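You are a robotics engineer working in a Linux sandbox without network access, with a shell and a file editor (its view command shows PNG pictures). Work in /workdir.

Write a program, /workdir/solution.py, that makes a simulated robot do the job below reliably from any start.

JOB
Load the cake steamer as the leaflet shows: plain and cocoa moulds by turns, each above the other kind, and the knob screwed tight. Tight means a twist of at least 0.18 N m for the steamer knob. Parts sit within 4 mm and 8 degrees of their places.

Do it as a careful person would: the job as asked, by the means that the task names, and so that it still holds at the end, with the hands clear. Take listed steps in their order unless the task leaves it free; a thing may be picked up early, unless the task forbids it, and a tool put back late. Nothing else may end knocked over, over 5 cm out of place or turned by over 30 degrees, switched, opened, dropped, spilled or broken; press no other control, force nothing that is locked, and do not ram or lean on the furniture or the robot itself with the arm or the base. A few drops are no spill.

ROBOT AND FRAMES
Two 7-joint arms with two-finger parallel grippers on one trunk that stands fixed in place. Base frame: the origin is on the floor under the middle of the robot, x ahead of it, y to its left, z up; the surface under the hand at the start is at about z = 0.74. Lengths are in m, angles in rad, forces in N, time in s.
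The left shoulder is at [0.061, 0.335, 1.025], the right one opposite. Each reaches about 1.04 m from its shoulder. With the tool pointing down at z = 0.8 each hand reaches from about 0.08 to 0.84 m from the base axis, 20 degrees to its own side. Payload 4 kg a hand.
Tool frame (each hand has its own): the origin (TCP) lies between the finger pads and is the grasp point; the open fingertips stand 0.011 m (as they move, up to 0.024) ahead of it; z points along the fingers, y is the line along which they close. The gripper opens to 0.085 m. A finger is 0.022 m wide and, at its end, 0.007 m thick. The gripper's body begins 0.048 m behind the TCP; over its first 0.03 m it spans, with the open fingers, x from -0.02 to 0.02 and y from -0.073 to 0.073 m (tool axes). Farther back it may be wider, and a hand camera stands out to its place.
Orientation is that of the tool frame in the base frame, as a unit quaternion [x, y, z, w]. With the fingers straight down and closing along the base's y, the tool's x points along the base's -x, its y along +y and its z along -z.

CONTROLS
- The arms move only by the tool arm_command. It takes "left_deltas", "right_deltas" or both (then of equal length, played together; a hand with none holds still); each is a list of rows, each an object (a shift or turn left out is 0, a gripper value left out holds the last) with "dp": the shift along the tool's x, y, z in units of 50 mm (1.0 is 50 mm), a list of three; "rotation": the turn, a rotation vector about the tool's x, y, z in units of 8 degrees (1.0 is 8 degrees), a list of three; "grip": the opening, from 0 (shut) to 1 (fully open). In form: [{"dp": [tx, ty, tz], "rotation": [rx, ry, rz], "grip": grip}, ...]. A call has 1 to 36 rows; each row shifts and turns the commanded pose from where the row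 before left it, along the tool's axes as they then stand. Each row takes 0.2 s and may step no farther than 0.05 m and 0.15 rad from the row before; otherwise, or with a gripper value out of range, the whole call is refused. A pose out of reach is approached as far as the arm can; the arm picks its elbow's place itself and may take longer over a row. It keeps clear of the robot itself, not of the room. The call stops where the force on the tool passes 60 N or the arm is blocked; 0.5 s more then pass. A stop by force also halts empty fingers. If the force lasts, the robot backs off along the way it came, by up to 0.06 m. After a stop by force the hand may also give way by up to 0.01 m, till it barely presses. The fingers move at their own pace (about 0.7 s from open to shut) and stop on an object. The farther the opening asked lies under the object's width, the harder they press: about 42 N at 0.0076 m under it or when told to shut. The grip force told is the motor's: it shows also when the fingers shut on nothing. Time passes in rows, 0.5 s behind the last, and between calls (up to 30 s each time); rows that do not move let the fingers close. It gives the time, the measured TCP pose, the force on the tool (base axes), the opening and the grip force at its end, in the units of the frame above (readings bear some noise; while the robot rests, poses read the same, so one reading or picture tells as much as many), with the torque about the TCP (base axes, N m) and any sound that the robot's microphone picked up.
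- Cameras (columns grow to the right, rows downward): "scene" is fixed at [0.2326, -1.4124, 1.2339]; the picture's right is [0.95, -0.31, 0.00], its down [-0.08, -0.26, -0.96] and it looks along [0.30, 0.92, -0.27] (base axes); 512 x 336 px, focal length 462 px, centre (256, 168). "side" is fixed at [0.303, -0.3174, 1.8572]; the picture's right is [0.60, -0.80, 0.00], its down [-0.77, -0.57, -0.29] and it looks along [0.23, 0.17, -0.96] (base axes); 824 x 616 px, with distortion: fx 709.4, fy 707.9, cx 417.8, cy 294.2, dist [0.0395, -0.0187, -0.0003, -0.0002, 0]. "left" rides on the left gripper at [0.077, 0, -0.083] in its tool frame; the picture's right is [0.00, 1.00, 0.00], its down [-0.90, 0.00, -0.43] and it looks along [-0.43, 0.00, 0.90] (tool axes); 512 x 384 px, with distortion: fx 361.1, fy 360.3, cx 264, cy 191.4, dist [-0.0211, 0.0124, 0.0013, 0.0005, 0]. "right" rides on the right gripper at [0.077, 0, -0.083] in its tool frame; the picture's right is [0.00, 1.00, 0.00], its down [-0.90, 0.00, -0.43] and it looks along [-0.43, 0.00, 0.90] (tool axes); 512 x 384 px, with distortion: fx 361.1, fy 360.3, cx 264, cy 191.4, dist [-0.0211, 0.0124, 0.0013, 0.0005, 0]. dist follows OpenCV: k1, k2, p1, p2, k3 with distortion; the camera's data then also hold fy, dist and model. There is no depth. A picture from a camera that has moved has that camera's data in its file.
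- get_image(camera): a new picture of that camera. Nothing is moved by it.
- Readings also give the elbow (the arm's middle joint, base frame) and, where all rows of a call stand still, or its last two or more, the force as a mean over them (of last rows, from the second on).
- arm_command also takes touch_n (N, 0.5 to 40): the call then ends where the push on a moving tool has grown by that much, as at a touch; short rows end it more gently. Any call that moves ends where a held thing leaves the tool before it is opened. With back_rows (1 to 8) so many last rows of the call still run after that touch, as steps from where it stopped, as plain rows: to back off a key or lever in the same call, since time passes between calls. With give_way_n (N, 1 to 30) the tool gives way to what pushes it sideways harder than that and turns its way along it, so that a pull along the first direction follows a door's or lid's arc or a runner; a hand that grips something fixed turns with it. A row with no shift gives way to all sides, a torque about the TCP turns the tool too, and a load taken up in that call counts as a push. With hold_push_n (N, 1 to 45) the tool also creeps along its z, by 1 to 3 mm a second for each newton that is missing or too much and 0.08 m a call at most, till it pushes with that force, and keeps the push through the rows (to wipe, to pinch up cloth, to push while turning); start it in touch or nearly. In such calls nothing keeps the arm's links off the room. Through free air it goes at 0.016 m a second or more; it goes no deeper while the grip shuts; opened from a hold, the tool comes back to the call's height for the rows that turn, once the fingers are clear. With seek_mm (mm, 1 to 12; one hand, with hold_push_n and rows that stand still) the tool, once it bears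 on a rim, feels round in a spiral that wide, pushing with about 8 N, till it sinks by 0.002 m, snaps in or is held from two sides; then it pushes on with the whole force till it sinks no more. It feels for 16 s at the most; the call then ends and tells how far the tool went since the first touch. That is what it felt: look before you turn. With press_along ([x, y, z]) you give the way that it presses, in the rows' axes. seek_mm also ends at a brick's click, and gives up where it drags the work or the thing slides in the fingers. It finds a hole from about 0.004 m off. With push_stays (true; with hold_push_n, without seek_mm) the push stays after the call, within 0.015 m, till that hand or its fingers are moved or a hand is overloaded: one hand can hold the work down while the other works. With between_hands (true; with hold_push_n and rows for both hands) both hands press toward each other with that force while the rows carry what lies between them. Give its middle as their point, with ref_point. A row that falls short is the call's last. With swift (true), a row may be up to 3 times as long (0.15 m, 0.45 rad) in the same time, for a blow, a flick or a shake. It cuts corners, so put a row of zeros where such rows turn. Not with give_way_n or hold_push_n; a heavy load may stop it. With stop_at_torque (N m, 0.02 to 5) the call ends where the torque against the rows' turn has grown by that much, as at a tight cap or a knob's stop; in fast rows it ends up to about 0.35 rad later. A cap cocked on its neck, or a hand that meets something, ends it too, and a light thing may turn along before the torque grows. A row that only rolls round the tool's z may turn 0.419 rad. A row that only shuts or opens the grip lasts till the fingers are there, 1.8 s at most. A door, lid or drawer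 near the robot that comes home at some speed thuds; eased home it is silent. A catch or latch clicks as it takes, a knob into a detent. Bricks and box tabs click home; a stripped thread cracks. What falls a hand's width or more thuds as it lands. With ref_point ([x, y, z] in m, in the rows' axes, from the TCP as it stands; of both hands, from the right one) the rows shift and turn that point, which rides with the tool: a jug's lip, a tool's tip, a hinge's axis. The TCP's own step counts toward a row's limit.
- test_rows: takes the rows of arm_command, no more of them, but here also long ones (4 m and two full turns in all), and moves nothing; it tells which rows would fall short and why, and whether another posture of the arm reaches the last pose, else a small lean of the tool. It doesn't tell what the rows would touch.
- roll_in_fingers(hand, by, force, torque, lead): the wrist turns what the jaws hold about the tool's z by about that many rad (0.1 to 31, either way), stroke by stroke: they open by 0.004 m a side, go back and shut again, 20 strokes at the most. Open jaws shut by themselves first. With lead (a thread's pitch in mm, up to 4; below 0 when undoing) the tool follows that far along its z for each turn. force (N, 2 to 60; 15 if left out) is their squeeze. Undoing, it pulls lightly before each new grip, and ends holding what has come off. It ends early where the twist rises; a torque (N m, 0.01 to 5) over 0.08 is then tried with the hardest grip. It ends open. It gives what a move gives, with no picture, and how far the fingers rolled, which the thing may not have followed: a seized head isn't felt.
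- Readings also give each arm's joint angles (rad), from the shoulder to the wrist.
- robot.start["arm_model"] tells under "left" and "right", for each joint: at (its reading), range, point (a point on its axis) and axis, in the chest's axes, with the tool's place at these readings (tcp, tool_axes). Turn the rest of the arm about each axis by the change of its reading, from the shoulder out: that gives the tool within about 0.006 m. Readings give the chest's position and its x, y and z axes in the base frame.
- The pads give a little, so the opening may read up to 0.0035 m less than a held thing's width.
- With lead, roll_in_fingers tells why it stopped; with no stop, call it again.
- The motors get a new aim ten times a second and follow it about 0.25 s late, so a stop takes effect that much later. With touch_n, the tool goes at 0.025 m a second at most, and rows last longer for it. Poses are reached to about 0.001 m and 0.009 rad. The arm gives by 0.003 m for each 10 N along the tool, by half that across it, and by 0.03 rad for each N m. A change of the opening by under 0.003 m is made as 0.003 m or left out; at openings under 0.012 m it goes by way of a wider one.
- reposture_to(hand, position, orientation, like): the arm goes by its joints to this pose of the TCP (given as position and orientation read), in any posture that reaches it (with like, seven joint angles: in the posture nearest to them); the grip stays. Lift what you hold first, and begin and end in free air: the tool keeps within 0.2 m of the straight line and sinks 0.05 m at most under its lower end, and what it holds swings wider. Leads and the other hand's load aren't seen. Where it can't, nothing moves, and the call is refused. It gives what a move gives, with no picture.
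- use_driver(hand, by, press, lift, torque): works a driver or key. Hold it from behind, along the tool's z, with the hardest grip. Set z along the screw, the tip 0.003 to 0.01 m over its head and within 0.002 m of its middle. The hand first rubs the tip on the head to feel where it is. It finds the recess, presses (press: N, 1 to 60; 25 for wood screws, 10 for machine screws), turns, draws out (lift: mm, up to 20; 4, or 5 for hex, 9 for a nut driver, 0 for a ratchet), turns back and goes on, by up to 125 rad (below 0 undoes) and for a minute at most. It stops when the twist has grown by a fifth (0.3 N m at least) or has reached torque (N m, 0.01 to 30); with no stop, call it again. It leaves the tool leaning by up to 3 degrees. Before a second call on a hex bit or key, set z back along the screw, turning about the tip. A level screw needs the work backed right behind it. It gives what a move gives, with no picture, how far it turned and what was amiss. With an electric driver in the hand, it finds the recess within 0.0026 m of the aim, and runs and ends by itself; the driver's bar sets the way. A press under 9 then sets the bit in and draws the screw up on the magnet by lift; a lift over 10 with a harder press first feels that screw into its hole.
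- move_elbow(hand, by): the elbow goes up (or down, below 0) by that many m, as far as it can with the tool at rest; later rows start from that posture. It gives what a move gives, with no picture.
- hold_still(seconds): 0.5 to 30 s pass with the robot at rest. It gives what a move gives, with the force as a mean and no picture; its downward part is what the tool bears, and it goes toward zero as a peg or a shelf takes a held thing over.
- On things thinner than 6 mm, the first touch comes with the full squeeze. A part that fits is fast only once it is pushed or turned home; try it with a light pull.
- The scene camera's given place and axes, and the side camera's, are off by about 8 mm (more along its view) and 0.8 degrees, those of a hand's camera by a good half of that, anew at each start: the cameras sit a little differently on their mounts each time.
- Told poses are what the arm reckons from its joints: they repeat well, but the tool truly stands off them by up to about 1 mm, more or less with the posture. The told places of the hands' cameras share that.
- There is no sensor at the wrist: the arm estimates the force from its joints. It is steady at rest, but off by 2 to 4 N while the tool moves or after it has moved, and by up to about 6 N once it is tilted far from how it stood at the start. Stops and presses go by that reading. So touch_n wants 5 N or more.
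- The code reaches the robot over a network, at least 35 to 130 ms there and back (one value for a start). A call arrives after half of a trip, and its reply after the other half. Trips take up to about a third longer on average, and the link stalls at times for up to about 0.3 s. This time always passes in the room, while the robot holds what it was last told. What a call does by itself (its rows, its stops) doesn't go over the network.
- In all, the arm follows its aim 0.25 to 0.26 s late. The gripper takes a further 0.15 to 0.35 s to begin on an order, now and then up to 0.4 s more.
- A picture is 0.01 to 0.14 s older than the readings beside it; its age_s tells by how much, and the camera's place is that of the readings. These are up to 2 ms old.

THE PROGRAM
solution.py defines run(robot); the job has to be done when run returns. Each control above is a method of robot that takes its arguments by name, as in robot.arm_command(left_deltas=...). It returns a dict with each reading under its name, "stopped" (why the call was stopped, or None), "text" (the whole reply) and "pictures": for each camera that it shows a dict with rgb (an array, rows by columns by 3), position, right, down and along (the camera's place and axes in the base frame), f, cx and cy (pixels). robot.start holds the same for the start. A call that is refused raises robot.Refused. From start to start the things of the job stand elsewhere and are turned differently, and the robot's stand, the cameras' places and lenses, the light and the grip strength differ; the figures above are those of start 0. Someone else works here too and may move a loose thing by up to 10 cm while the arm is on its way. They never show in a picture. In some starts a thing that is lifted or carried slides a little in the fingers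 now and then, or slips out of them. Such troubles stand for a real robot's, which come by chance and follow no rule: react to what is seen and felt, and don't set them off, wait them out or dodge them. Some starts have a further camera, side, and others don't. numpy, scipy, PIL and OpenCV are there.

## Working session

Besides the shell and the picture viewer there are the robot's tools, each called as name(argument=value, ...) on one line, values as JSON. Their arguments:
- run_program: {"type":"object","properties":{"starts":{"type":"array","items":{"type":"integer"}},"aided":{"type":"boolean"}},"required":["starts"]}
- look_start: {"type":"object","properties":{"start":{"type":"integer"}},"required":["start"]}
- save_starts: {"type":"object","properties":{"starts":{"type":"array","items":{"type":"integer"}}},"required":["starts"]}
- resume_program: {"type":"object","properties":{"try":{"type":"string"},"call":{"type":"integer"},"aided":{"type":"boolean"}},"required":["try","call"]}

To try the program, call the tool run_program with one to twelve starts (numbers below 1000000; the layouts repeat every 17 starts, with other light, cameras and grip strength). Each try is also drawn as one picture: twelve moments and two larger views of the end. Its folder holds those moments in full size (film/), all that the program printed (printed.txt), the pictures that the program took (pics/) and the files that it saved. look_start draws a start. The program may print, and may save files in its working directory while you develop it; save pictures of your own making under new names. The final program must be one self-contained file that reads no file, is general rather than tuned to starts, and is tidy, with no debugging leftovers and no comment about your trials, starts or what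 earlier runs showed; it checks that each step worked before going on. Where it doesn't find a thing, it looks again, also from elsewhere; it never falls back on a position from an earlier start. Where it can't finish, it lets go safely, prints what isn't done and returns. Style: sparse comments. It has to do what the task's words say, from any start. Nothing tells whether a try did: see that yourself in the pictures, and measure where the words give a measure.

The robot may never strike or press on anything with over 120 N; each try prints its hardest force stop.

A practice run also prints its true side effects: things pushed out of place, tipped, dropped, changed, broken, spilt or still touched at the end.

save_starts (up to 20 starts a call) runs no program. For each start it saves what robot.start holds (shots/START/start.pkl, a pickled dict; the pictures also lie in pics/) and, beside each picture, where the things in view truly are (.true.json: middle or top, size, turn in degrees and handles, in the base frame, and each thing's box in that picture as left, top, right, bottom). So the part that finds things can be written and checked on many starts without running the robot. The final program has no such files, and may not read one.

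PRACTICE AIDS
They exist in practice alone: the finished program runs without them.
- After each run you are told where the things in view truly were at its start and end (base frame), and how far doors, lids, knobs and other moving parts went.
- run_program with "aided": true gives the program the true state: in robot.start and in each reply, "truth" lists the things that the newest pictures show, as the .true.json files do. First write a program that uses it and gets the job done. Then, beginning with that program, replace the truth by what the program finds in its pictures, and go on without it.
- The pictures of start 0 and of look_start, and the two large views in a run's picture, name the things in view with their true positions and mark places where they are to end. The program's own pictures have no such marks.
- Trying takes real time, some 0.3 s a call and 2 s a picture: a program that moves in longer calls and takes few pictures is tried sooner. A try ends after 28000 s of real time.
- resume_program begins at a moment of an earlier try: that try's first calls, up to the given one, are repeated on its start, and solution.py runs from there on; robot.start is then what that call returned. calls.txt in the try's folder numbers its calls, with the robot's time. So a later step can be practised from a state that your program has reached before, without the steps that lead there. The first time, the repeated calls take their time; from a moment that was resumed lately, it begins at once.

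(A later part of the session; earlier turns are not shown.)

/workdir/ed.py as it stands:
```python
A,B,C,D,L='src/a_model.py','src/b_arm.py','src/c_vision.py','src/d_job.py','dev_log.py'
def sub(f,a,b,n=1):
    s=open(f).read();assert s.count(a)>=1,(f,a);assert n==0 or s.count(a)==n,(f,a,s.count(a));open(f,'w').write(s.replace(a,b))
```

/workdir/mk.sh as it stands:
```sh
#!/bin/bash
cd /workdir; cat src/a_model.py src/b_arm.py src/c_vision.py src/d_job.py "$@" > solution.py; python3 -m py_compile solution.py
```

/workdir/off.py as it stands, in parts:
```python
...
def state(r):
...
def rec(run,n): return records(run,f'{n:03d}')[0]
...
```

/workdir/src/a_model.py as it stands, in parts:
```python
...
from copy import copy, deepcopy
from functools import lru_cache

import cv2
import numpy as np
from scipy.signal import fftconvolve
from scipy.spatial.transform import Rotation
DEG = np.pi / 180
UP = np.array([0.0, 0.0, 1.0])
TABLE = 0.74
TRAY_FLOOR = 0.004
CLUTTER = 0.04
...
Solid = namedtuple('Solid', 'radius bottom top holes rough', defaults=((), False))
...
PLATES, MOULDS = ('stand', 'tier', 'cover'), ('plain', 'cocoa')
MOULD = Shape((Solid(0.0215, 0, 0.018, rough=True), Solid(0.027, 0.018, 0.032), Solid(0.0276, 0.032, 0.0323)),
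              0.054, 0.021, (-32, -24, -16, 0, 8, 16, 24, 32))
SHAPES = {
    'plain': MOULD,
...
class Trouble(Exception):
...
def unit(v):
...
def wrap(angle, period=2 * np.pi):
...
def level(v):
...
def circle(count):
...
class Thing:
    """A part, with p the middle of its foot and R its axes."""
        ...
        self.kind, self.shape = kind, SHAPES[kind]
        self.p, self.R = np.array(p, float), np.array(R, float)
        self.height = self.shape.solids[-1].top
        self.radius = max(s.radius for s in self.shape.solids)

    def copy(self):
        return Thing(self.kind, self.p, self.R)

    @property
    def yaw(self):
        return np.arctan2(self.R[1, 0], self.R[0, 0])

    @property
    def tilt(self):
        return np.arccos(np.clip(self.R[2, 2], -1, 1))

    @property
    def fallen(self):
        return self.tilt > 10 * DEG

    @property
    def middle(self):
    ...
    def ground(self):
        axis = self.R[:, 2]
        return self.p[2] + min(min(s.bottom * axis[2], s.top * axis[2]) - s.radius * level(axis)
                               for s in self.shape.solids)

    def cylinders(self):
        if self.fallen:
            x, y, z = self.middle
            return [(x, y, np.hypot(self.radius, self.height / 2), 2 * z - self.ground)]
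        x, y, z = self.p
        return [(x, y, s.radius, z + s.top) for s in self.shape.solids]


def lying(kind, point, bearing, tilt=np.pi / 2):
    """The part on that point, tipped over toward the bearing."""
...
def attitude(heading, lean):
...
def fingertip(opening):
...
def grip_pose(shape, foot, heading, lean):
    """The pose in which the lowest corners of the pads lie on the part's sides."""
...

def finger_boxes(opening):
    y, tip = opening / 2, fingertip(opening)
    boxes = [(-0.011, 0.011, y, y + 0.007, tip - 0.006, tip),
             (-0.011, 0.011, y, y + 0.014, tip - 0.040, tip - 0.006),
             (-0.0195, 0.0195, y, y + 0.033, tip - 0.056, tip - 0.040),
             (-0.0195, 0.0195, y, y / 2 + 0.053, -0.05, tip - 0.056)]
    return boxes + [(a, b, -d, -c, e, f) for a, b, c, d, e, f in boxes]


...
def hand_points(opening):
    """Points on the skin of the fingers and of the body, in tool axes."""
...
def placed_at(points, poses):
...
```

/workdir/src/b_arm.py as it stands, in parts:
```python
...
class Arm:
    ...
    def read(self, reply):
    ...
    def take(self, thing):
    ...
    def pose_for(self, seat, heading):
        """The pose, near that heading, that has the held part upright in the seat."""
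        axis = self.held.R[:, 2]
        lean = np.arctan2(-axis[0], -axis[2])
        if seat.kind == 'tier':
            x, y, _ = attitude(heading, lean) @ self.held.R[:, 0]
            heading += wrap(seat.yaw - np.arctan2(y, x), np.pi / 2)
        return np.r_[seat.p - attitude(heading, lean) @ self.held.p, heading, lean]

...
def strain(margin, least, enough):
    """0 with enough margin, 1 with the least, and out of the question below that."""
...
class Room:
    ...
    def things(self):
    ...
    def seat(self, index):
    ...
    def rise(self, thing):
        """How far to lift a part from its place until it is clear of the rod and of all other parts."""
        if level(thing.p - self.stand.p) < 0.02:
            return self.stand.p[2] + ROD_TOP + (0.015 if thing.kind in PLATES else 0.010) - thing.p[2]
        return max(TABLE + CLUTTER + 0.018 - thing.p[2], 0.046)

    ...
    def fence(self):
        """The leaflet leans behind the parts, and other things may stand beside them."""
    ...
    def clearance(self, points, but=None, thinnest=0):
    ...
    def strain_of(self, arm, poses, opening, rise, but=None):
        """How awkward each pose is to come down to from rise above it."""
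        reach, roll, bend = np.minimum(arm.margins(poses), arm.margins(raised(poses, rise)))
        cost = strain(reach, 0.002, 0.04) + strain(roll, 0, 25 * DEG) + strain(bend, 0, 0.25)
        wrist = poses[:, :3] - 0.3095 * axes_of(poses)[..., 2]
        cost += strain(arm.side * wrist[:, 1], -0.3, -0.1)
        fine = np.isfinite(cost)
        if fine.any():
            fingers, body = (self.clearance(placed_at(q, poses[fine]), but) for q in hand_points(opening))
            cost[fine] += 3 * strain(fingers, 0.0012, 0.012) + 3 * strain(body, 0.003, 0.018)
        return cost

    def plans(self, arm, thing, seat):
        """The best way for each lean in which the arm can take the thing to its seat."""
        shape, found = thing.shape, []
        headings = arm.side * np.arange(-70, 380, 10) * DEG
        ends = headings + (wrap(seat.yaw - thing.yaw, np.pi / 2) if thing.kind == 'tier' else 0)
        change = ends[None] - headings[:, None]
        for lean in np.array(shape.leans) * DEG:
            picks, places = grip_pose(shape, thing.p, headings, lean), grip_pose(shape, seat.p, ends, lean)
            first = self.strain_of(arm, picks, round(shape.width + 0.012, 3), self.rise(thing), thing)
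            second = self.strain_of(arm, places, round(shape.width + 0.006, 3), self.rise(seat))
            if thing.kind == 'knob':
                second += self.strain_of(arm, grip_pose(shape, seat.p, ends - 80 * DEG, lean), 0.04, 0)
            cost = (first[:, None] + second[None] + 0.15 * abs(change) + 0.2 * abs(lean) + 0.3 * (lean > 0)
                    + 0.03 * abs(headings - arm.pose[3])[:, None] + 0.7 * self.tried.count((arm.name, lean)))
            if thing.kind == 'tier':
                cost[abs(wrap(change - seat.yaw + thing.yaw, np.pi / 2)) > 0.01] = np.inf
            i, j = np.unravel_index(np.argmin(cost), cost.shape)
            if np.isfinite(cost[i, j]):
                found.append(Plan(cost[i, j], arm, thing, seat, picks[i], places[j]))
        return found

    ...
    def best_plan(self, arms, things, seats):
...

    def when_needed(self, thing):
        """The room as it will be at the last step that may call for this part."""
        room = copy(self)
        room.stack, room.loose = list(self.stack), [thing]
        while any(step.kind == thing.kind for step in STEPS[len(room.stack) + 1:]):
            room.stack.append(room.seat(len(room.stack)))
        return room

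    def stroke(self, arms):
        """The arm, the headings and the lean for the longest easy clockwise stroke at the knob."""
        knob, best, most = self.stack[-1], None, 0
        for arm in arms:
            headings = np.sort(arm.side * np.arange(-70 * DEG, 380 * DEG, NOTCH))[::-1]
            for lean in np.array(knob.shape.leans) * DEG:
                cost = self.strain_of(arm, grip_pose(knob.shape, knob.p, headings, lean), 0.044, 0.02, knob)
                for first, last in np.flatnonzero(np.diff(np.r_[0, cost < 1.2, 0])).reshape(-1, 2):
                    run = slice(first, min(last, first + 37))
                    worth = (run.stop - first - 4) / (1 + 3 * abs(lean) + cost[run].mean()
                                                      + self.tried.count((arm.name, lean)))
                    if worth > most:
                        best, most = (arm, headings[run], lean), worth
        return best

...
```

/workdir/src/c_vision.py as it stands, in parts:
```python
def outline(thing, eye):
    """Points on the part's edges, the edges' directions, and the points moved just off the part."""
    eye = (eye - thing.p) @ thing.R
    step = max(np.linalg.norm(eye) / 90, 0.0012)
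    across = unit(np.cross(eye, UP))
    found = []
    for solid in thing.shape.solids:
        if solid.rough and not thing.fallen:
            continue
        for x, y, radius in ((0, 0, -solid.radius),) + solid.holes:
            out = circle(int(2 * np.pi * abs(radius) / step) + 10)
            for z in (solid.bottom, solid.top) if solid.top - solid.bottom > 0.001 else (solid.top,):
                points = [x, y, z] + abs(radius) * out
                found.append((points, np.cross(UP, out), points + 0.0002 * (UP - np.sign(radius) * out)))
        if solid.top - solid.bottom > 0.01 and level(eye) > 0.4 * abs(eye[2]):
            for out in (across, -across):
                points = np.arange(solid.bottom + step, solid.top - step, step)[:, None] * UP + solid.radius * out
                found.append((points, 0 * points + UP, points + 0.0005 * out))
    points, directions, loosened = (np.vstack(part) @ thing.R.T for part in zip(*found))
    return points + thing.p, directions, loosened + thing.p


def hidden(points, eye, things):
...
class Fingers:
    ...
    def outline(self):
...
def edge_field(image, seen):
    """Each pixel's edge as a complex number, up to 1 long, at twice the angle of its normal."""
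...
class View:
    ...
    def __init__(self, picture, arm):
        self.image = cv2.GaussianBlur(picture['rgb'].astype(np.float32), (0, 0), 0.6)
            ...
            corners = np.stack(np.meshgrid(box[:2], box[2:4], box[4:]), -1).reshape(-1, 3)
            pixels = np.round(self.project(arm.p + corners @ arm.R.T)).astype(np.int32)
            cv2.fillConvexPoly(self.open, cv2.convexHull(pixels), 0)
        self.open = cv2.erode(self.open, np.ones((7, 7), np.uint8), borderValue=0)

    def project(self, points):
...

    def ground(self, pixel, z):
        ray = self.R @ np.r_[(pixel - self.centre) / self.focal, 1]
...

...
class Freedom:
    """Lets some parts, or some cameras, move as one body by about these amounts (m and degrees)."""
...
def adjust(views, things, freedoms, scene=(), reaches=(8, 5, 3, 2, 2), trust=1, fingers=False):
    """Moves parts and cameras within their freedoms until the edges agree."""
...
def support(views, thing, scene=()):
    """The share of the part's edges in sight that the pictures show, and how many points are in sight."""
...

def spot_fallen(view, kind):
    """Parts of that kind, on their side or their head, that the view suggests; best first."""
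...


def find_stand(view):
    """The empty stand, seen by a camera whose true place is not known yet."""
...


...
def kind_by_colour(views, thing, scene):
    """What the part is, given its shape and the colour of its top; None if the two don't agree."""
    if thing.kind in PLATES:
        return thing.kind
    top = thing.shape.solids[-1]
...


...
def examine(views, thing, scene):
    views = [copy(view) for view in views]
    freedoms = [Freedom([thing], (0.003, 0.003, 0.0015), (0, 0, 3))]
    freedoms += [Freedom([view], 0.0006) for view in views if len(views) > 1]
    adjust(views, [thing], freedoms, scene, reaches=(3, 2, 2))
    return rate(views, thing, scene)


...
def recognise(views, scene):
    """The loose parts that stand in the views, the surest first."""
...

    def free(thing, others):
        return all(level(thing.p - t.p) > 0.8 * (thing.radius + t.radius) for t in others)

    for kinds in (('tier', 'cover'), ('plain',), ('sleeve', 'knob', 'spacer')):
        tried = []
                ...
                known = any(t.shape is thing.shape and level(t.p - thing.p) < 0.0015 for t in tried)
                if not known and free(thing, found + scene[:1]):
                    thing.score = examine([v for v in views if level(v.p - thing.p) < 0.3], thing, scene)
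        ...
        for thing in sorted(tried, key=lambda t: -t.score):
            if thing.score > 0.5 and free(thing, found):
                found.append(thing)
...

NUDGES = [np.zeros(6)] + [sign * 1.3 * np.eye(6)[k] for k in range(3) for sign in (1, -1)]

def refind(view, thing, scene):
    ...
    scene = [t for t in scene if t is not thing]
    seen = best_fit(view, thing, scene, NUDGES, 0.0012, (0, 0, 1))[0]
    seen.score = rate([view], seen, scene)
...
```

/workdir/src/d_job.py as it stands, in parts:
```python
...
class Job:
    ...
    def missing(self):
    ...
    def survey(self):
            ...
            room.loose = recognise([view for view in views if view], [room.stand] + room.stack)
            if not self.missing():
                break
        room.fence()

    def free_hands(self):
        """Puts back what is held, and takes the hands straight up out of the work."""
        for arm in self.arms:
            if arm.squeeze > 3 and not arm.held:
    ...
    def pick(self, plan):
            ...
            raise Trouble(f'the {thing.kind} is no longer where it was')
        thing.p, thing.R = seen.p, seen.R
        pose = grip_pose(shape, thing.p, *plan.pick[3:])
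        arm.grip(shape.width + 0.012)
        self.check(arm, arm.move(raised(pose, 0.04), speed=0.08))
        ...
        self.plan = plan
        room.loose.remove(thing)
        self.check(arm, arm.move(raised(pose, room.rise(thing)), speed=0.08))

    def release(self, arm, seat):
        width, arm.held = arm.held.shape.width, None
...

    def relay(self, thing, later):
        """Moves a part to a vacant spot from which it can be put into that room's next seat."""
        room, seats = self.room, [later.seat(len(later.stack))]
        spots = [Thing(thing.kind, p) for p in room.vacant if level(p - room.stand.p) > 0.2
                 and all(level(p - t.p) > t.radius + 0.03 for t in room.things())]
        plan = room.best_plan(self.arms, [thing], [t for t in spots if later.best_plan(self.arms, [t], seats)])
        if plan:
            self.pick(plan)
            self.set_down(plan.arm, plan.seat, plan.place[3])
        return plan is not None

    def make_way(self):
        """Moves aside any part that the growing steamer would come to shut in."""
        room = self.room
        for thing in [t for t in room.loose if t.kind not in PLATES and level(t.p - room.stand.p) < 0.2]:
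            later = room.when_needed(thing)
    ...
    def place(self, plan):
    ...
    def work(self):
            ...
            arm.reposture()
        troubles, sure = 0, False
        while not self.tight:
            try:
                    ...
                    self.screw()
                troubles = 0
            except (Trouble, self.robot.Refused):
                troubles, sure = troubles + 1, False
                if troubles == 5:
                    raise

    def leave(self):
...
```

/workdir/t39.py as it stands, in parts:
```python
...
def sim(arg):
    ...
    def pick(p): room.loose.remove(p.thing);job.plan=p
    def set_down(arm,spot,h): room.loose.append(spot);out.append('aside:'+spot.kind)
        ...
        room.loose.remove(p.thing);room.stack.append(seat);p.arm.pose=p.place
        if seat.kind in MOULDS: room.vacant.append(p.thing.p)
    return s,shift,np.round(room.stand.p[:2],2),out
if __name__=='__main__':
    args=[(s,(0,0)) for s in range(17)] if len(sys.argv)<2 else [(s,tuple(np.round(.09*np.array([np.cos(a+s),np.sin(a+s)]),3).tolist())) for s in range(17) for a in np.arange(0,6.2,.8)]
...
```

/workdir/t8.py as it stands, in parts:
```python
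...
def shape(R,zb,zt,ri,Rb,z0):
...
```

```bash
cd /workdir && cat > e2.py <<'E'
from ed import *
sub(A,'''SHAPES = {''','''# A fallen mould also shows the edge of its foot.
FALLEN_MOULD = (Solid(0.0185, -0.0001, 0), Solid(0.018, 0.001, 0.018, rough=True)) + MOULD.solids[1:]
SHAPES = {''')
sub(A,'''    @property
    def middle(self):''','''    @property
    def solids(self):
        return FALLEN_MOULD if self.shape is MOULD and self.fallen else self.shape.solids

    @property
    def middle(self):''')
sub(A,'''        return self.p[2] + min(min(s.bottom * axis[2], s.top * axis[2]) - s.radius * level(axis)
                               for s in self.shape.solids)''','''        return self.p[2] + min(z * axis[2] - s.radius * level(axis) for s in self.solids for z in (s.bottom, s.top))''')
sub(C,'''    for solid in thing.shape.solids:
        if solid.rough and not thing.fallen:
            continue''','''    for solid in thing.solids:
        if solid.rough:
            continue''')
sub(C,'''                found.append((points, np.cross(UP, out), points + 0.0002 * (UP - np.sign(radius) * out)))''',
'''                off = np.sign(eye[2] - z) * UP - np.sign(radius) * out
                found.append((points, np.cross(UP, out), points + 0.0002 * off))''')
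sub(C,'''        for solid in thing.shape.solids:
            span''','''        for solid in thing.solids:
            span''')
s=open(C).read()
a=s.index('def spot_fallen');b=s.index('def find_stand(view)')
s=s[:a]+'''def spot_fallen(view, kind, scene):
    """Parts of that kind, on their side or their head, that the view suggests beside the known ones; best first."""
    free = view.open.copy()
    for thing in scene:
        hull = np.vstack([circle(16) * (s.radius + 0.002) + UP * z for s in thing.solids for z in (s.bottom, s.top)])
        view.blot(free, thing.p + hull @ thing.R.T)
    field = np.pad(gaussian_filter(edge_field(view.image, free), 1.3), 160)
    tile = np.stack(np.meshgrid(*[np.arange(-32, 32, 2)] * 2), -1).reshape(-1, 2)
    tips = [(bearing, np.pi / 2) for bearing in np.arange(0, 360, 10) * DEG] + [(0, np.pi)] * (kind in MOULDS)
    found = []
    for centre in product(*(range(64, size - 32, 64) for size in free.shape[::-1])):
        point, fits = view.ground(np.array(centre), TABLE + TRAY_FLOOR / 2), []
        for tip in tips:
            thing = lying(kind, point, *tip)
            points, directions, loosened = outline(thing, view.p)
            keep = ~hidden(loosened, view.p, [thing])
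            pixels = view.project(points[keep])
            along = unit(view.project(points[keep] + 1e-5 * directions[keep]) - pixels) @ [1, 1j]
            u, v = np.moveaxis(np.round(pixels).astype(int) + tile[:, None] + 160, -1, 0)
            scores = (field[v, u] @ -along.conj() ** 2).real / len(along)
            fits.append((scores.max(), centre + tile[np.argmax(scores)], tip))
        score, pixel, tip = max(fits, key=lambda fit: fit[0])
        found.append((score, lying(kind, view.ground(pixel, point[2]), *tip)))
    return sorted(found, key=lambda fit: -fit[0])


'''+s[b:]
open(C,'w').write(s)
sub(C,'''            pixels = np.round(self.project(arm.p + corners @ arm.R.T)).astype(np.int32)
            cv2.fillConvexPoly(self.open, cv2.convexHull(pixels), 0)
''','''            self.blot(self.open, arm.p + corners @ arm.R.T)
''')
sub(C,'''    def ground(self, pixel, z):''','''    def blot(self, mask, points):
        cv2.fillConvexPoly(mask, cv2.convexHull(np.round(self.project(points)).astype(np.int32)), 0)

    def ground(self, pixel, z):''')
sub(A,'''from functools import lru_cache
''','''from functools import lru_cache
from itertools import product
''')
sub(A,'''from scipy.signal''','''from scipy.ndimage import gaussian_filter
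from scipy.signal''')
E
python3 e2.py && ./mk.sh && cat > t42.py <<'E'
from off import *
run='028_start117'
T=np.array([.497,-.102,.767])
for first in (39,90,177):
    S=[state(rec(run,n)) for n in range(first,first+16)]
    views=[s[1] for s in S];room=S[0][2]
    scene=[room.stand]+room.stack;scene+=recognise(views,scene)
    for n,v in enumerate(views):
        t0=time.time();f=spot_fallen(v,'cocoa',scene);u=v.project(T)
        out=[]
        for s,t in f[:3]:
            vs=[copy(w) for w in views if level(w.p-t.p)<.3]
            adjust(vs,[t],[Freedom([t],(.003,.003,.0015),(2,2,4))]+[Freedom([w],.0006) for w in vs],scene,reaches=(4,3,2,2))
            sh,c=support(vs,t,scene)
            out.append(f'{s:.2f} d{level(t.middle-T)*1e3:.0f} t{t.tilt/DEG:.0f} b{np.arctan2(t.R[1,2],t.R[0,2])/DEG:.0f} {sh:.2f}/{c}')
        print(n+first,f'{time.time()-t0:.1f}s',np.round(u),' | '.join(out))
E
python3 t42.py
```

```text
39 3.5s [546.  76.] 0.49 d269 t92 b-1 0.23/386 | 0.48 d264 t92 b-2 0.22/363 | 0.40 d425 t92 b98 0.38/244
40 3.7s [557. -84.] 0.58 d473 t91 b-88 0.51/174 | 0.47 d334 t90 b-0 0.28/378 | 0.43 d392 t91 b171 0.33/285
41 3.4s [ 656. -191.] 0.44 d408 t90 b-179 0.37/245 | 0.42 d475 t85 b-0 0.47/300 | 0.40 d458 t89 b3 0.22/414
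42 3.6s [ 815. -289.] 0.51 d584 t93 b1 0.32/260 | 0.49 d496 t86 b-90 0.40/352 | 0.48 d541 t89 b-91 0.46/298
43 3.6s [ 565. -370.] 0.59 d424 t90 b-1 0.35/264 | 0.53 d504 t86 b-90 0.40/398 | 0.52 d498 t87 b89 0.29/311
44 3.4s [ 359. -257.] 0.55 d244 t178 b-64 0.68/289 | 0.48 d262 t92 b0 0.35/334 | 0.44 d337 t178 b-85 0.65/282
45 3.5s [ 247. -105.] 0.47 d224 t88 b178 0.46/340 | 0.42 d284 t92 b1 0.30/338 | 0.40 d216 t83 b-180 0.53/299
46 3.5s [227.  60.] 0.42 d213 t90 b-3 0.27/305 | 0.41 d218 t90 b1 0.35/310 | 0.39 d13 t95 b-173 0.41/367
47 3.8s [-10. 162.] 0.46 d314 t91 b-179 0.41/284 | 0.41 d299 t93 b172 0.37/284 | 0.41 d192 t179 b-164 0.66/310
48 4.0s [-51.  57.] 0.57 d387 t91 b180 0.42/298 | 0.48 d382 t95 b-180 0.50/278 | 0.42 d416 t89 b-93 0.54/114
49 3.8s [-141.  -25.] 0.49 d354 t91 b178 0.38/260 | 0.42 d374 t86 b1 0.28/427 | 0.40 d458 t87 b178 0.16/409
50 3.4s [-273.  -85.] 0.43 d487 t86 b2 0.20/291 | 0.41 d452 t91 b168 0.25/283 | 0.39 d564 t92 b-1 0.32/142
51 3.7s [ -86. -196.] 0.60 d252 t93 b-0 0.35/352 | 0.49 d333 t92 b-1 0.38/282 | 0.44 d321 t93 b-1 0.44/295
52 4.0s [  94. -132.] 0.44 d247 t91 b0 0.41/352 | 0.43 d254 t87 b179 0.46/379 | 0.41 d179 t91 b-0 0.43/373
53 3.9s [221.  -9.] 0.51 d287 t92 b1 0.42/352 | 0.51 d248 t91 b0 0.42/352 | 0.49 d237 t178 b106 0.84/273
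54 3.4s [262. 146.] 0.43 d171 t91 b-0 0.42/381 | 0.40 d148 t87 b-179 0.35/412 | 0.38 d71 t92 b-1 0.25/273
90 3.6s [549.  72.] 0.50 d270 t93 b0 0.27/365 | 0.47 d266 t86 b-1 0.38/373 | 0.40 d424 t92 b97 0.36/249
91 3.8s [560. -88.] 0.57 d477 t90 b-90 0.51/152 | 0.44 d336 t90 b-0 0.29/378 | 0.42 d285 t87 b0 0.31/380
92 4.0s [ 656. -196.] 0.44 d408 t90 b-180 0.35/246 | 0.43 d478 t83 b-0 0.50/294 | 0.42 d459 t89 b3 0.21/421
93 3.5s [ 819. -284.] 0.60 d488 t86 b91 0.25/466 | 0.52 d583 t90 b-0 0.30/258 | 0.49 d498 t86 b-90 0.39/371
94 3.2s [ 560. -369.] 0.57 d423 t90 b-1 0.35/266 | 0.53 d493 t87 b90 0.27/283 | 0.52 d576 t89 b-0 0.48/124
95 3.3s [ 359. -266.] 0.46 d268 t92 b1 0.36/325 | 0.43 d337 t179 b-77 0.65/291 | 0.42 d405 t90 b-178 0.22/384
96 3.3s [ 245. -108.] 0.40 d286 t90 b1 0.28/332 | 0.39 d245 t90 b-175 0.14/458 | 0.38 d370 t97 b0 0.50/355
97 3.6s [228.  59.] 0.41 d209 t97 b0 0.44/270 | 0.40 d221 t90 b1 0.35/309 | 0.38 d1 t90 b-163 0.67/347
98 3.6s [-13. 159.] 0.44 d313 t91 b179 0.39/276 | 0.43 d192 t177 b-130 0.63/324 | 0.38 d302 t95 b176 0.45/280
99 3.7s [-50.  57.] 0.56 d389 t91 b180 0.43/300 | 0.49 d379 t91 b180 0.44/281 | 0.40 d418 t89 b-93 0.54/114
100 3.7s [-139.  -26.] 0.50 d352 t91 b179 0.39/271 | 0.41 d372 t82 b0 0.47/361 | 0.39 d458 t90 b180 0.17/422
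101 3.7s [-275.  -85.] 0.42 d487 t88 b-0 0.23/296 | 0.39 d452 t91 b169 0.25/274 | 0.38 d550 t93 b-1 0.27/166
102 3.6s [ -85. -192.] 0.60 d260 t93 b-0 0.36/352 | 0.46 d338 t92 b-1 0.36/272 | 0.45 d324 t93 b-1 0.44/294
103 3.6s [  91. -132.] 0.45 d197 t89 b-0 0.38/368 | 0.42 d257 t89 b180 0.35/482 | 0.40 d187 t90 b1 0.40/369
104 3.6s [222. -11.] 0.52 d286 t92 b-1 0.38/353 | 0.49 d238 t178 b101 0.82/270 | 0.44 d122 t179 b69 0.26/524
105 3.8s [261. 146.] 0.42 d174 t91 b0 0.41/379 | 0.41 d138 t84 b180 0.47/339 | 0.36 d65 t93 b-2 0.24/251
177 3.8s [548.  71.] 0.49 d269 t92 b-3 0.26/388 | 0.47 d266 t91 b-1 0.20/372 | 0.39 d205 t95 b-123 0.12/500
178 3.8s [562. -90.] 0.58 d472 t90 b-89 0.51/174 | 0.46 d333 t88 b1 0.35/369 | 0.44 d450 t90 b-89 0.34/178
179 3.9s [ 658. -196.] 0.43 d408 t91 b-180 0.35/246 | 0.40 d479 t83 b0 0.49/294 | 0.39 d405 t91 b-179 0.34/261
180 3.7s [ 821. -289.] 0.58 d488 t88 b91 0.22/469 | 0.52 d586 t93 b1 0.35/256 | 0.50 d499 t86 b-90 0.38/377
181 3.7s [ 566. -370.] 0.59 d424 t90 b-1 0.34/268 | 0.54 d498 t87 b90 0.30/304 | 0.52 d553 t92 b-1 0.45/187
182 3.6s [ 364. -266.] 0.48 d250 t92 b-0 0.37/354 | 0.46 d333 t90 b1 0.36/342 | 0.42 d414 t92 b-179 0.17/376
183 3.5s [ 245. -110.] 0.42 d334 t94 b0 0.46/346 | 0.40 d321 t90 b1 0.38/324 | 0.40 d259 t92 b-177 0.17/425
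184 3.8s [227.  59.] 0.44 d139 t89 b-39 0.15/371 | 0.43 d212 t92 b-1 0.26/298 | 0.42 d220 t90 b1 0.36/305
185 3.4s [-15. 162.] 0.44 d323 t91 b-179 0.38/295 | 0.41 d187 t89 b20 0.28/278 | 0.40 d291 t92 b162 0.36/260
186 3.3s [-50.  59.] 0.59 d388 t91 b180 0.41/302 | 0.48 d383 t95 b-180 0.51/283 | 0.38 d421 t90 b-89 0.48/113
187 3.3s [-138.  -24.] 0.47 d352 t91 b179 0.39/269 | 0.41 d374 t89 b5 0.20/452 | 0.40 d346 t86 b0 0.28/320
188 3.9s [-270.  -80.] 0.44 d486 t89 b-2 0.22/331 | 0.42 d450 t91 b169 0.27/281 | 0.40 d548 t92 b-1 0.30/165
189 3.8s [ -87. -199.] 0.60 d252 t93 b-1 0.39/352 | 0.44 d325 t92 b1 0.36/291 | 0.43 d328 t89 b0 0.35/287
190 3.4s [  93. -132.] 0.47 d191 t90 b1 0.41/368 | 0.45 d176 t87 b-179 0.29/474 | 0.44 d167 t89 b-0 0.40/386
191 4.0s [222.  -9.] 0.49 d242 t91 b-0 0.41/353 | 0.49 d286 t93 b-1 0.39/352 | 0.41 d119 t177 b74 0.22/521
192 3.8s [261. 147.] 0.44 d165 t91 b-1 0.41/386 | 0.41 d138 t84 b180 0.47/343 | 0.40 d57 t90 b1 0.19/269
```

```bash
cd /workdir && cat > e3.py <<'E'
from ed import *
sub(C,'''            for z in (solid.bottom, solid.top) if''','''            if thing.fallen:
                out = out[abs(out @ across) < 0.9 * np.linalg.norm(eye) / level(eye)]
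            for z in (solid.bottom, solid.top) if''')
sub(C,'''            u, v = np.moveaxis(np.round(pixels).astype(int) + tile[:, None] + 160, -1, 0)
            scores = (field[v, u] @ -along.conj() ** 2).real / len(along)
''','''            scores = 0
            # An edge that runs on straight belongs to something else.
            for beyond, weight in ((0, 1), (-50, -0.5), (50, -0.5)):
                at = np.round(pixels + beyond * np.c_[along.real, along.imag] + 200).astype(int) @ stride
                scores += weight * (field.take(at + (tile @ stride)[:, None]) @ -along.conj() ** 2).real / len(at)
''')
sub(C,'''1.3), 160)
''','''1.3), 200).astype(np.complex64)
    stride = [1, field.shape[1]]
''')
E
python3 e3.py && ./mk.sh && sed -i 's/for first in (39,90,177)/for first in (39,177)/; s/for s,t in f\[:3\]:/for s,t in [(s,t) for s,t in f if all(level(t.middle-q.p)>.8*(t.radius+q.radius) for q in scene)][:3]:/' t42.py && python3 t42.py
```

```text
39 1.9s [546.  76.] 0.42 d197 t91 b-101 0.22/368 | 0.41 d205 t87 b-114 0.16/340 | 0.38 d302 t90 b-120 0.22/198
40 2.1s [557. -84.] 0.44 d409 t91 b-67 0.22/251 | 0.42 d280 t89 b-1 0.31/255 | 0.41 d408 t91 b-67 0.24/245
41 2.4s [ 656. -191.] 0.37 d552 t87 b179 0.19/216 | 0.37 d545 t92 b169 0.05/295 | 0.36 d493 t89 b89 0.29/248
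42 2.7s [ 815. -289.] 0.50 d542 t89 b-91 0.51/236 | 0.42 d617 t92 b-88 0.33/170 | 0.37 d615 t93 b-100 0.32/183
43 1.7s [ 565. -370.] 0.43 d574 t90 b47 0.32/221 | 0.42 d562 t88 b0 0.26/215 | 0.41 d546 t90 b-98 0.35/225
44 1.7s [ 359. -257.] 0.35 d391 t85 b-180 0.46/229 | 0.34 d493 t93 b-1 0.44/174 | 0.32 d433 t86 b87 0.26/223
45 1.8s [ 247. -105.] 0.45 d125 t90 b-16 0.10/347 | 0.32 d370 t95 b1 0.46/252 | 0.30 d201 t87 b-107 0.19/333
46 2.3s [227.  60.] 0.45 d2 t93 b-162 0.66/261 | 0.37 d176 t95 b-89 0.29/380 | 0.34 d26 t90 b-174 0.40/215
47 2.1s [-10. 162.] 0.39 d319 t88 b94 0.35/204 | 0.39 d257 t92 b98 0.23/252 | 0.36 d331 t89 b106 0.22/219
48 1.7s [-51.  57.] 0.39 d188 t87 b169 0.16/428 | 0.37 d279 t90 b6 0.31/254 | 0.35 d151 t89 b-11 0.07/445
49 1.7s [-141.  -25.] 0.46 d453 t93 b-2 0.12/335 | 0.44 d458 t87 b178 0.19/309 | 0.38 d425 t90 b-91 0.22/219
50 2.1s [-273.  -85.] 0.44 d481 t90 b-0 0.12/240 | 0.40 d505 t89 b-0 0.16/243 | 0.38 d428 t92 b-85 0.35/217
51 1.7s [ -86. -196.] 0.43 d417 t88 b177 0.31/204 | 0.38 d413 t87 b171 0.21/214 | 0.35 d531 t84 b178 0.35/101
52 1.9s [  94. -132.] 0.34 d386 t90 b168 0.13/219 | 0.33 d248 t90 b-88 0.04/306 | 0.32 d210 t91 b-9 0.10/269
53 1.7s [221.  -9.] 0.42 d155 t92 b80 0.13/338 | 0.41 d68 t89 b-178 0.16/274 | 0.40 d126 t90 b-87 0.11/295
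54 2.3s [262. 146.] 0.44 d59 t90 b177 0.22/264 | 0.39 d1 t90 b-163 0.75/246 | 0.34 d171 t91 b-1 0.52/277
177 2.8s [548.  71.] 0.39 d206 t91 b59 0.08/295 | 0.38 d306 t90 b-108 0.25/199 | 0.38 d204 t91 b82 0.25/307
178 2.5s [562. -90.] 0.41 d281 t91 b1 0.39/257 | 0.40 d408 t92 b-65 0.23/240 | 0.40 d427 t90 b-97 0.31/177
179 2.6s [ 658. -196.] 0.35 d494 t88 b89 0.31/251 | 0.34 d552 t88 b178 0.28/220 | 0.34 d554 t91 b171 0.13/271
180 2.5s [ 821. -289.] 0.51 d542 t89 b-91 0.54/245 | 0.43 d619 t92 b-91 0.33/172 | 0.39 d615 t93 b-100 0.26/175
181 1.9s [ 566. -370.] 0.42 d542 t87 b93 0.40/177 | 0.42 d573 t90 b50 0.30/227 | 0.42 d547 t91 b-100 0.32/240
182 2.6s [ 364. -266.] 0.38 d510 t93 b16 0.13/208 | 0.32 d433 t87 b90 0.24/223 | 0.28 d477 t91 b112 0.17/276
183 2.2s [ 245. -110.] 0.39 d124 t88 b-21 0.13/222 | 0.33 d192 t85 b-91 0.28/242 | 0.33 d209 t92 b81 0.21/308
184 2.2s [227.  59.] 0.43 d1 t91 b-163 0.73/221 | 0.35 d100 t89 b-17 0.25/220 | 0.33 d135 t89 b-54 0.27/312
185 1.8s [-15. 162.] 0.41 d204 t92 b177 0.14/359 | 0.38 d314 t91 b-68 0.18/218 | 0.38 d180 t90 b13 0.10/375
186 2.3s [-50.  59.] 0.35 d322 t178 b11 0.36/294 | 0.33 d353 t92 b-176 0.39/186 | 0.33 d150 t89 b-10 0.11/364
187 2.0s [-138.  -24.] 0.44 d455 t88 b-1 0.13/321 | 0.44 d457 t89 b180 0.21/318 | 0.38 d425 t89 b-91 0.22/213
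188 2.0s [-270.  -80.] 0.47 d475 t90 b-3 0.12/247 | 0.43 d505 t88 b3 0.23/217 | 0.38 d584 t88 b-1 0.38/80
189 1.8s [ -87. -199.] 0.42 d421 t87 b177 0.25/197 | 0.36 d414 t88 b173 0.27/209 | 0.34 d529 t89 b-180 0.17/102
190 2.6s [  93. -132.] 0.38 d326 t179 b23 0.13/485 | 0.37 d322 t179 b-130 0.15/476 | 0.36 d397 t91 b-0 0.14/182
191 2.7s [222.  -9.] 0.48 d152 t88 b88 0.09/327 | 0.41 d122 t179 b75 0.21/523 | 0.40 d68 t90 b179 0.10/269
192 3.0s [261. 147.] 0.43 d54 t91 b171 0.21/285 | 0.41 d92 t92 b-20 0.13/249 | 0.36 d3 t88 b-162 0.71/221
```

```bash
cd /workdir && cat > e4.py <<'E'
from ed import *
# model
sub(A,'''    def cylinders(self):''','''    def slant(self, heading):
        """How far the part leans toward the heading."""
        x, y, z = self.R[:, 2]
        return np.arctan2(x * np.cos(heading) + y * np.sin(heading), z)

    def cylinders(self):''')
sub(A,'''def finger_boxes(opening):''','''def slant_pose(thing, heading, angle):
    """The pose near that heading that grips a part however it lies, at that angle to its axis."""
    axis = thing.R[:, 2]
    if level(axis) > 0.17:
        heading = heading + wrap(np.arctan2(axis[1], axis[0]) - heading, np.pi)
    lean = wrap(angle - thing.slant(heading))
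    tool = attitude(heading, lean)[..., 2]
    tip = thing.p + (thing.shape.hold + 0.007) * axis + 0.007 * tool
    tip[..., 2] = np.maximum(tip[..., 2], thing.ground + 0.003 + 0.011 * abs(np.sin(lean)))
    return np.concatenate([tip - fingertip(thing.shape.width) * tool, np.stack([heading, lean], -1)], -1)


def grips(thing, seat, side):
    """For each way to hold the part, the poses to take it in and the poses to leave it in."""
    shape, headings = thing.shape, side * np.arange(-70, 380, 10) * DEG
    if thing.fallen:
        return [[slant_pose(t, headings, angle) for t in (thing, seat)] for angle in np.arange(-175, 180, 10) * DEG]
    ends = headings + (wrap(seat.yaw - thing.yaw, np.pi / 2) if thing.kind == 'tier' else 0)
    return [(grip_pose(shape, thing.p, headings, lean), grip_pose(shape, seat.p, ends, lean))
            for lean in np.array(shape.leans) * DEG]


def finger_boxes(opening):''')
# arm
sub(B,'''        """The pose, near that heading, that has the held part upright in the seat."""
        axis = self.held.R[:, 2]
        lean = np.arctan2(-axis[0], -axis[2])
''','''        """The pose, near that heading, that has the held part in the seat."""
        axis = self.held.R[:, 2]
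        lean = wrap(np.arctan2(-axis[0], -axis[2]) - seat.fallen * seat.slant(heading))
''')
sub(B,"0.018 - thing.p[2], 0.046)","0.018 - thing.ground, 0.046)")
sub(B,'''        cost += strain(arm.side * wrist[:, 1], -0.3, -0.1)
        fine = np.isfinite(cost)
        if fine.any():
            fingers, body = (self.clearance(placed_at(q, poses[fine]), but) for q in hand_points(opening))
            cost[fine] += 3 * strain(fingers, 0.0012, 0.012) + 3 * strain(body, 0.003, 0.018)
        return cost
''','''        cost += strain(arm.side * wrist[:, 1], -0.3, -0.1) + strain(-abs(poses[:, 4]), -60 * DEG, -40 * DEG)
        fine = np.isfinite(cost)
        if fine.any():
            fingers, body = (placed_at(q, poses[fine]) for q in hand_points(opening))
            room = np.minimum(self.clearance(body, but), body[..., 2].min(1) - TABLE - TRAY_RIM)
            cost[fine] += 3 * strain(self.clearance(fingers, but), 0.0012, 0.012) + 3 * strain(room, 0.003, 0.018)
        return cost

    def tries(self, arm, lean):
        return sum(abs(lean - tried) < 0.05 for name, tried in self.tried if name == arm.name)
''')
sub(A,"TRAY_FLOOR = 0.004","TRAY_FLOOR, TRAY_RIM = 0.004, 0.012")
s=open(B).read();a=s.index("        shape, found = thing.shape, []");b=s.index("            if thing.kind == 'tier':\n                cost[abs")
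s=s[:a]+'''        shape, found = thing.shape, []
        for picks, places in grips(thing, seat, arm.side):
            heading, lean = picks[:, 3:].T
            first = self.strain_of(arm, picks, round(shape.width + 0.012, 3), self.rise(thing), thing)
            first += 0.2 * abs(lean) + 0.3 * (lean > 0) + 0.03 * abs(heading - arm.pose[3]) + 0.7 * self.tries(arm, lean)
            second = self.strain_of(arm, places, round(shape.width + 0.006, 3), self.rise(seat))
            if thing.kind == 'knob' and not thing.fallen:
                second += self.strain_of(arm, grip_pose(shape, seat.p, places[:, 3] - 80 * DEG, lean), 0.04, 0)
            change = places[:, 3] - heading[:, None]
            cost = first[:, None] + second + 0.15 * abs(change)
'''+s[b:]
open(B,'w').write(s)
sub(B,'''(1 + 3 * abs(lean) + cost[run].mean()
                                                      + self.tried.count((arm.name, lean)))''','''(1 + 3 * abs(lean) + cost[run].mean() + self.tries(arm, lean))''')
sub(B,'''    def when_needed(self, thing):''','''    def free_spots(self, kind):
        """Such a part, upright in each place that a mould has left free."""
        return [Thing(kind, p) for p in self.vacant if all(level(p - t.p) > t.radius + 0.03 for t in self.things())]

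    def when_needed(self, thing):''')
# vision
sub(C,'''            scores = 0
            # An edge that runs on straight belongs to something else.
            for beyond, weight in ((0, 1), (-50, -0.5), (50, -0.5)):
                at = np.round(pixels + beyond * np.c_[along.real, along.imag] + 200).astype(int) @ stride
                scores += weight * (field.take(at + (tile @ stride)[:, None]) @ -along.conj() ** 2).real / len(at)
''','''            probes = pixels + np.multiply.outer([0, -50, 50], np.c_[along.real, along.imag])
            at = np.round(probes + 200).astype(int) @ stride + (tile @ stride)[:, None, None]
            on, before, after = np.moveaxis((field.take(at) * -along.conj() ** 2).real, 1, 0)
            # An edge that runs on straight belongs to something else.
            scores = (on - np.maximum(np.maximum(before, after), 0)).mean(1)
''')
sub(C,'''    return sorted(found, key=lambda fit: -fit[0])


def find_stand''','''    return [thing for score, thing in sorted(found, key=lambda fit: -fit[0]) if score > 0.15 and apart(thing, scene)]


def find_stand''')
sub(C,'''def spot_fallen(view, kind, scene):''','''def apart(thing, others):
    return all(level(thing.middle - t.middle) > 0.8 * (thing.radius + t.radius) for t in others)


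def spot_fallen(view, kind, scene):''')
sub(C,'''    def free(thing, others):
        return all(level(thing.p - t.p) > 0.8 * (thing.radius + t.radius) for t in others)

''','')
sub(C,'''    found = []

    for kinds in''','''    found = []
    for kinds in''')
sub(C,"not known and free(thing, found + scene[:1])","not known and apart(thing, found + scene[:1])")
sub(C,"0.5 and free(thing, found)","0.5 and apart(thing, found)")
sub(C,'''    if thing.kind in PLATES:
        return thing.kind''','''    if thing.kind in PLATES or thing.fallen:
        return thing.kind''')
sub(C,'''    freedoms = [Freedom([thing], (0.003, 0.003, 0.0015), (0, 0, 3))]
    freedoms += [Freedom([view], 0.0006) for view in views if len(views) > 1]
    adjust(views, [thing], freedoms, scene, reaches=(3, 2, 2))''','''    freedoms = [Freedom([thing], (0.003, 0.003, 0.0015), (2, 2, 4) if thing.fallen else (0, 0, 3), thing.middle)]
    freedoms += [Freedom([view], 0.0006) for view in views if len(views) > 1]
    adjust(views, [thing], freedoms, scene, reaches=(5, 3, 2, 2) if thing.fallen else (3, 2, 2))''')
sub(C,'''NUDGES = [''','''def recognise_fallen(views, kind, scene):
    """A list with the surest fallen part of that kind, if the views show one."""
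    found = [thing for view in views for thing in spot_fallen(view, kind, scene)[:4]]
    for thing in found:
        thing.score = examine([v for v in views if level(v.p - thing.p) < 0.25], thing, scene)
    return sorted((t for t in found if t.score > 0.55), key=lambda t: -t.score)[:1]


NUDGES = [''')
sub(C,"NUDGES, 0.0012, (0, 0, 1))[0]","NUDGES, 0.0012, (0, 0, 1 + 2 * thing.fallen))[0]")
# job
sub(D,'''            if not self.missing():
                break
        room.fence()
''','''            if not self.missing():
                break
        for kind in self.missing():
            if kind not in PLATES:
                room.loose += recognise_fallen([view for view in views if view], kind, room.things())
        room.fence()
''')
sub(D,'''        thing.p, thing.R = seen.p, seen.R
        pose = grip_pose(shape, thing.p, *plan.pick[3:])
''','''        heading, lean = plan.pick[3:]
        if thing.fallen:
            pose = slant_pose(seen, heading, lean + thing.slant(heading))
        else:
            pose = grip_pose(shape, seen.p, heading, lean)
        thing.p, thing.R = seen.p, seen.R
''')
sub(D,'''        room.loose.remove(thing)
''','''        room.loose.remove(thing)
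        if thing.kind in MOULDS and not thing.fallen:
            room.vacant.append(thing.p)
''')
sub(D,'''        if seat.kind in MOULDS:
            room.vacant.append(plan.thing.p)
''','')
sub(D,'''        spots = [Thing(thing.kind, p) for p in room.vacant if level(p - room.stand.p) > 0.2
                 and all(level(p - t.p) > t.radius + 0.03 for t in room.things())]
        plan = room.best_plan(self.arms, [thing], [t for t in spots if later.best_plan(self.arms, [t], seats)])
        if plan:
            self.pick(plan)
            self.set_down(plan.arm, plan.seat, plan.place[3])
        return plan is not None

    def make_way(self):
        """Moves aside any part that the growing steamer would come to shut in."""
        room = self.room
''','''        return self.shift(thing, [t for t in room.free_spots(thing.kind)
                                  if level(t.p - room.stand.p) > 0.2 and later.best_plan(self.arms, [t], seats)])

    def stand_up(self, thing):
        """Sets a fallen part on its foot, or else lays it so that this can be done."""
        room, spots = self.room, self.room.free_spots(thing.kind)
        if self.shift(thing, spots):
            return
        if thing.kind in ('spacer', 'sleeve'):
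            thing.p, thing.R = 2 * thing.middle - thing.p, thing.R * [1, -1, -1]
            if self.shift(thing, spots):
                return
        for spot in spots:
            ways = [lying(thing.kind, spot.p, bearing) for bearing in np.arange(0, 360, 30) * DEG]
            plans = [room.best_plan(self.arms, [way], [spot]) for way in ways]
            least = min((plan.cost for plan in plans if plan), default=0)
            if self.shift(thing, [plan.thing for plan in plans if plan and plan.cost < least + 1]):
                return
        raise Trouble(f'the fallen {thing.kind} cannot be set upright')

    def make_way(self):
        """Picks up what has fallen, and moves aside any part that the growing steamer would come to shut in."""
        room = self.room
        while any(thing.fallen for thing in room.loose):
            self.stand_up(next(thing for thing in room.loose if thing.fallen))
''')
sub(D,'''    def relay(self, thing, later):''','''    def shift(self, thing, spots):
        """Moves the part to the easiest of the spots; False if there is no way to any."""
        plan = self.room.best_plan(self.arms, [thing], spots)
        if plan:
            self.room.tried.append((plan.arm.name, plan.pick[4]))
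            self.pick(plan)
            self.set_down(plan.arm, plan.seat, plan.place[3])
        return plan is not None

    def relay(self, thing, later):''')
sub(D,'''        troubles, sure = 0, False
''','''        troubles, sure = Counter(), False
''')
sub(D,'''                troubles = 0
            except (Trouble, self.robot.Refused):
                troubles, sure = troubles + 1, False
                if troubles == 5:
                    raise''','''            except (Trouble, self.robot.Refused):
                sure = False
                troubles[len(self.room.stack)] += 1
                if max(troubles.values()) == 6:
                    raise''')
E
python3 e4.py && ./mk.sh && cat t39.py && cat > t45.py <<'E'
from off import *
run='028_start117'
T=np.array([.497,-.102,.767])
for first in (39,177):
    S=[state(rec(run,n)) for n in range(first,first+46)]
    views=[s[1] for s in S];room=S[0][2]
    scene=[room.stand]+room.stack;scene+=recognise(views,scene)
    for kind in ('cocoa','spacer','knob','sleeve')[:4 if first==39 else 1]:
        t0=time.time()
        found=[(k,t) for v in views for k,t in enumerate(spot_fallen(v,kind,scene)[:6])];t1=time.time()
        for k,t in found: t.score=examine([v for v in views if level(v.p-t.p)<.25],t,scene)
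        found.sort(key=lambda f:-f[1].score)
        print(kind,len(found),f'{t1-t0:.0f}s {time.time()-t1:.0f}s',[f'#{k} {t.score:.2f} d{level(t.middle-T)*1e3:.0f} t{t.tilt/DEG:.0f} b{np.arctan2(t.R[1,2],t.R[0,2])/DEG:.0f}' for k,t in found[:9]],flush=True)
E
timeout 570 python3 t45.py
```

```text
from dev_plan import *
from multiprocessing import Pool
def sim(arg):
    s,shift=arg
    rb=Rb();rb.start=pickle.load(open(f'shots/{s}/start.pkl','rb'));job=Job(rb);room=job.room;T=truth_things(s)
    room.stand=[t for t in T if t.kind=='stand'][0];room.loose=[t for t in T if t.kind!='stand'];room.stand.p[:2]+=shift;room.fence()
    if any(level(t.p-room.stand.p)<t.radius+.087 for t in room.loose): return None
    for a in job.arms: a.pose=a.home;a.opening=.085
    out=[]
    def pick(p): room.loose.remove(p.thing);job.plan=p
    def set_down(arm,spot,h): room.loose.append(spot);out.append('aside:'+spot.kind)
    job.pick,job.set_down=pick,set_down
    for i in range(14):
        job.make_way();seat=room.seat(i)
        p=room.best_plan(job.arms,[t for t in room.loose if t.kind==seat.kind],[seat])
        if p is None: out.append(f'{i}{seat.kind}:NONE');room.stack.append(seat);continue
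        if seat.kind in PLATES:
            arm=copy(p.arm);arm.p,arm.R=p.pick[:3],axes_of(p.pick);arm.take(p.thing);arm.pose,arm.opening=raised(p.pick,room.rise(p.thing)),p.thing.shape.width
            room.loose.remove(p.thing);st=[arm.pose]+room.route(arm,raised(p.place,room.rise(seat)));room.loose.append(p.thing)
            poses=np.vstack([between(a,b,.004,.05) for a,b in zip(st,st[1:])]);g=np.mgrid[-.085:.086:.003,-.085:.086:.003].reshape(2,-1).T;g=g[np.hypot(*g.T)<.085]
            gap=gap_to(placed_at(arm.held.p+np.c_[g,0*g[:,0]]@arm.held.R.T,poses),room.stand.cylinders()).min()
            out.append(f'{seat.kind} {p.arm.name[0]}{p.pick[4]/DEG:.0f} c{p.cost:.1f} gap{gap*1e3:.0f}')
        elif p.cost>3: out.append(f'{i}{seat.kind} c{p.cost:.1f}')
        room.loose.remove(p.thing);room.stack.append(seat);p.arm.pose=p.place
        if seat.kind in MOULDS: room.vacant.append(p.thing.p)
    return s,shift,np.round(room.stand.p[:2],2),out
if __name__=='__main__':
    args=[(s,(0,0)) for s in range(17)] if len(sys.argv)<2 else [(s,tuple(np.round(.09*np.array([np.cos(a+s),np.sin(a+s)]),3).tolist())) for s in range(17) for a in np.arange(0,6.2,.8)]
    for r in Pool(2).imap(sim,args):
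        if r and (len(sys.argv)<2 or any('NONE' in o for o in r[3])): print(*r,flush=True)
cocoa 186 175s 17s ['#3 0.73 d1 t90 b-163', '#0 0.73 d1 t90 b-163', '#0 0.72 d1 t90 b-163', '#0 0.72 d1 t90 b-163', '#0 0.43 d308 t88 b-169', '#1 0.41 d321 t90 b0', '#1 0.40 d631 t91 b91', '#5 0.39 d716 t90 b33', '#5 0.38 d355 t88 b167']
spacer 276 82s 22s ['#1 0.60 d630 t90 b-116', '#2 0.51 d527 t91 b-31', '#0 0.48 d311 t91 b-0', '#3 0.47 d310 t91 b177', '#2 0.46 d179 t94 b55', '#0 0.45 d199 t88 b-97', '#3 0.44 d369 t91 b6', '#3 0.44 d167 t91 b81', '#1 0.44 d180 t95 b-87']
knob 276 63s 18s ['#0 0.53 d609 t90 b179', '#2 0.49 d294 t92 b8', '#3 0.47 d731 t90 b-138', '#2 0.44 d268 t88 b-0', '#4 0.43 d179 t89 b-6', '#0 0.42 d378 t93 b3', '#3 0.41 d666 t91 b86', '#5 0.40 d250 t92 b-2', '#0 0.39 d355 t93 b175']
sleeve 276 83s 22s ['#4 0.58 d735 t90 b42', '#1 0.54 d608 t89 b179', '#1 0.50 d188 t93 b10', '#4 0.50 d594 t87 b166', '#1 0.47 d457 t91 b88', '#5 0.47 d201 t98 b0', '#2 0.45 d291 t83 b180', '#1 0.45 d149 t98 b1', '#3 0.45 d184 t93 b58']
```

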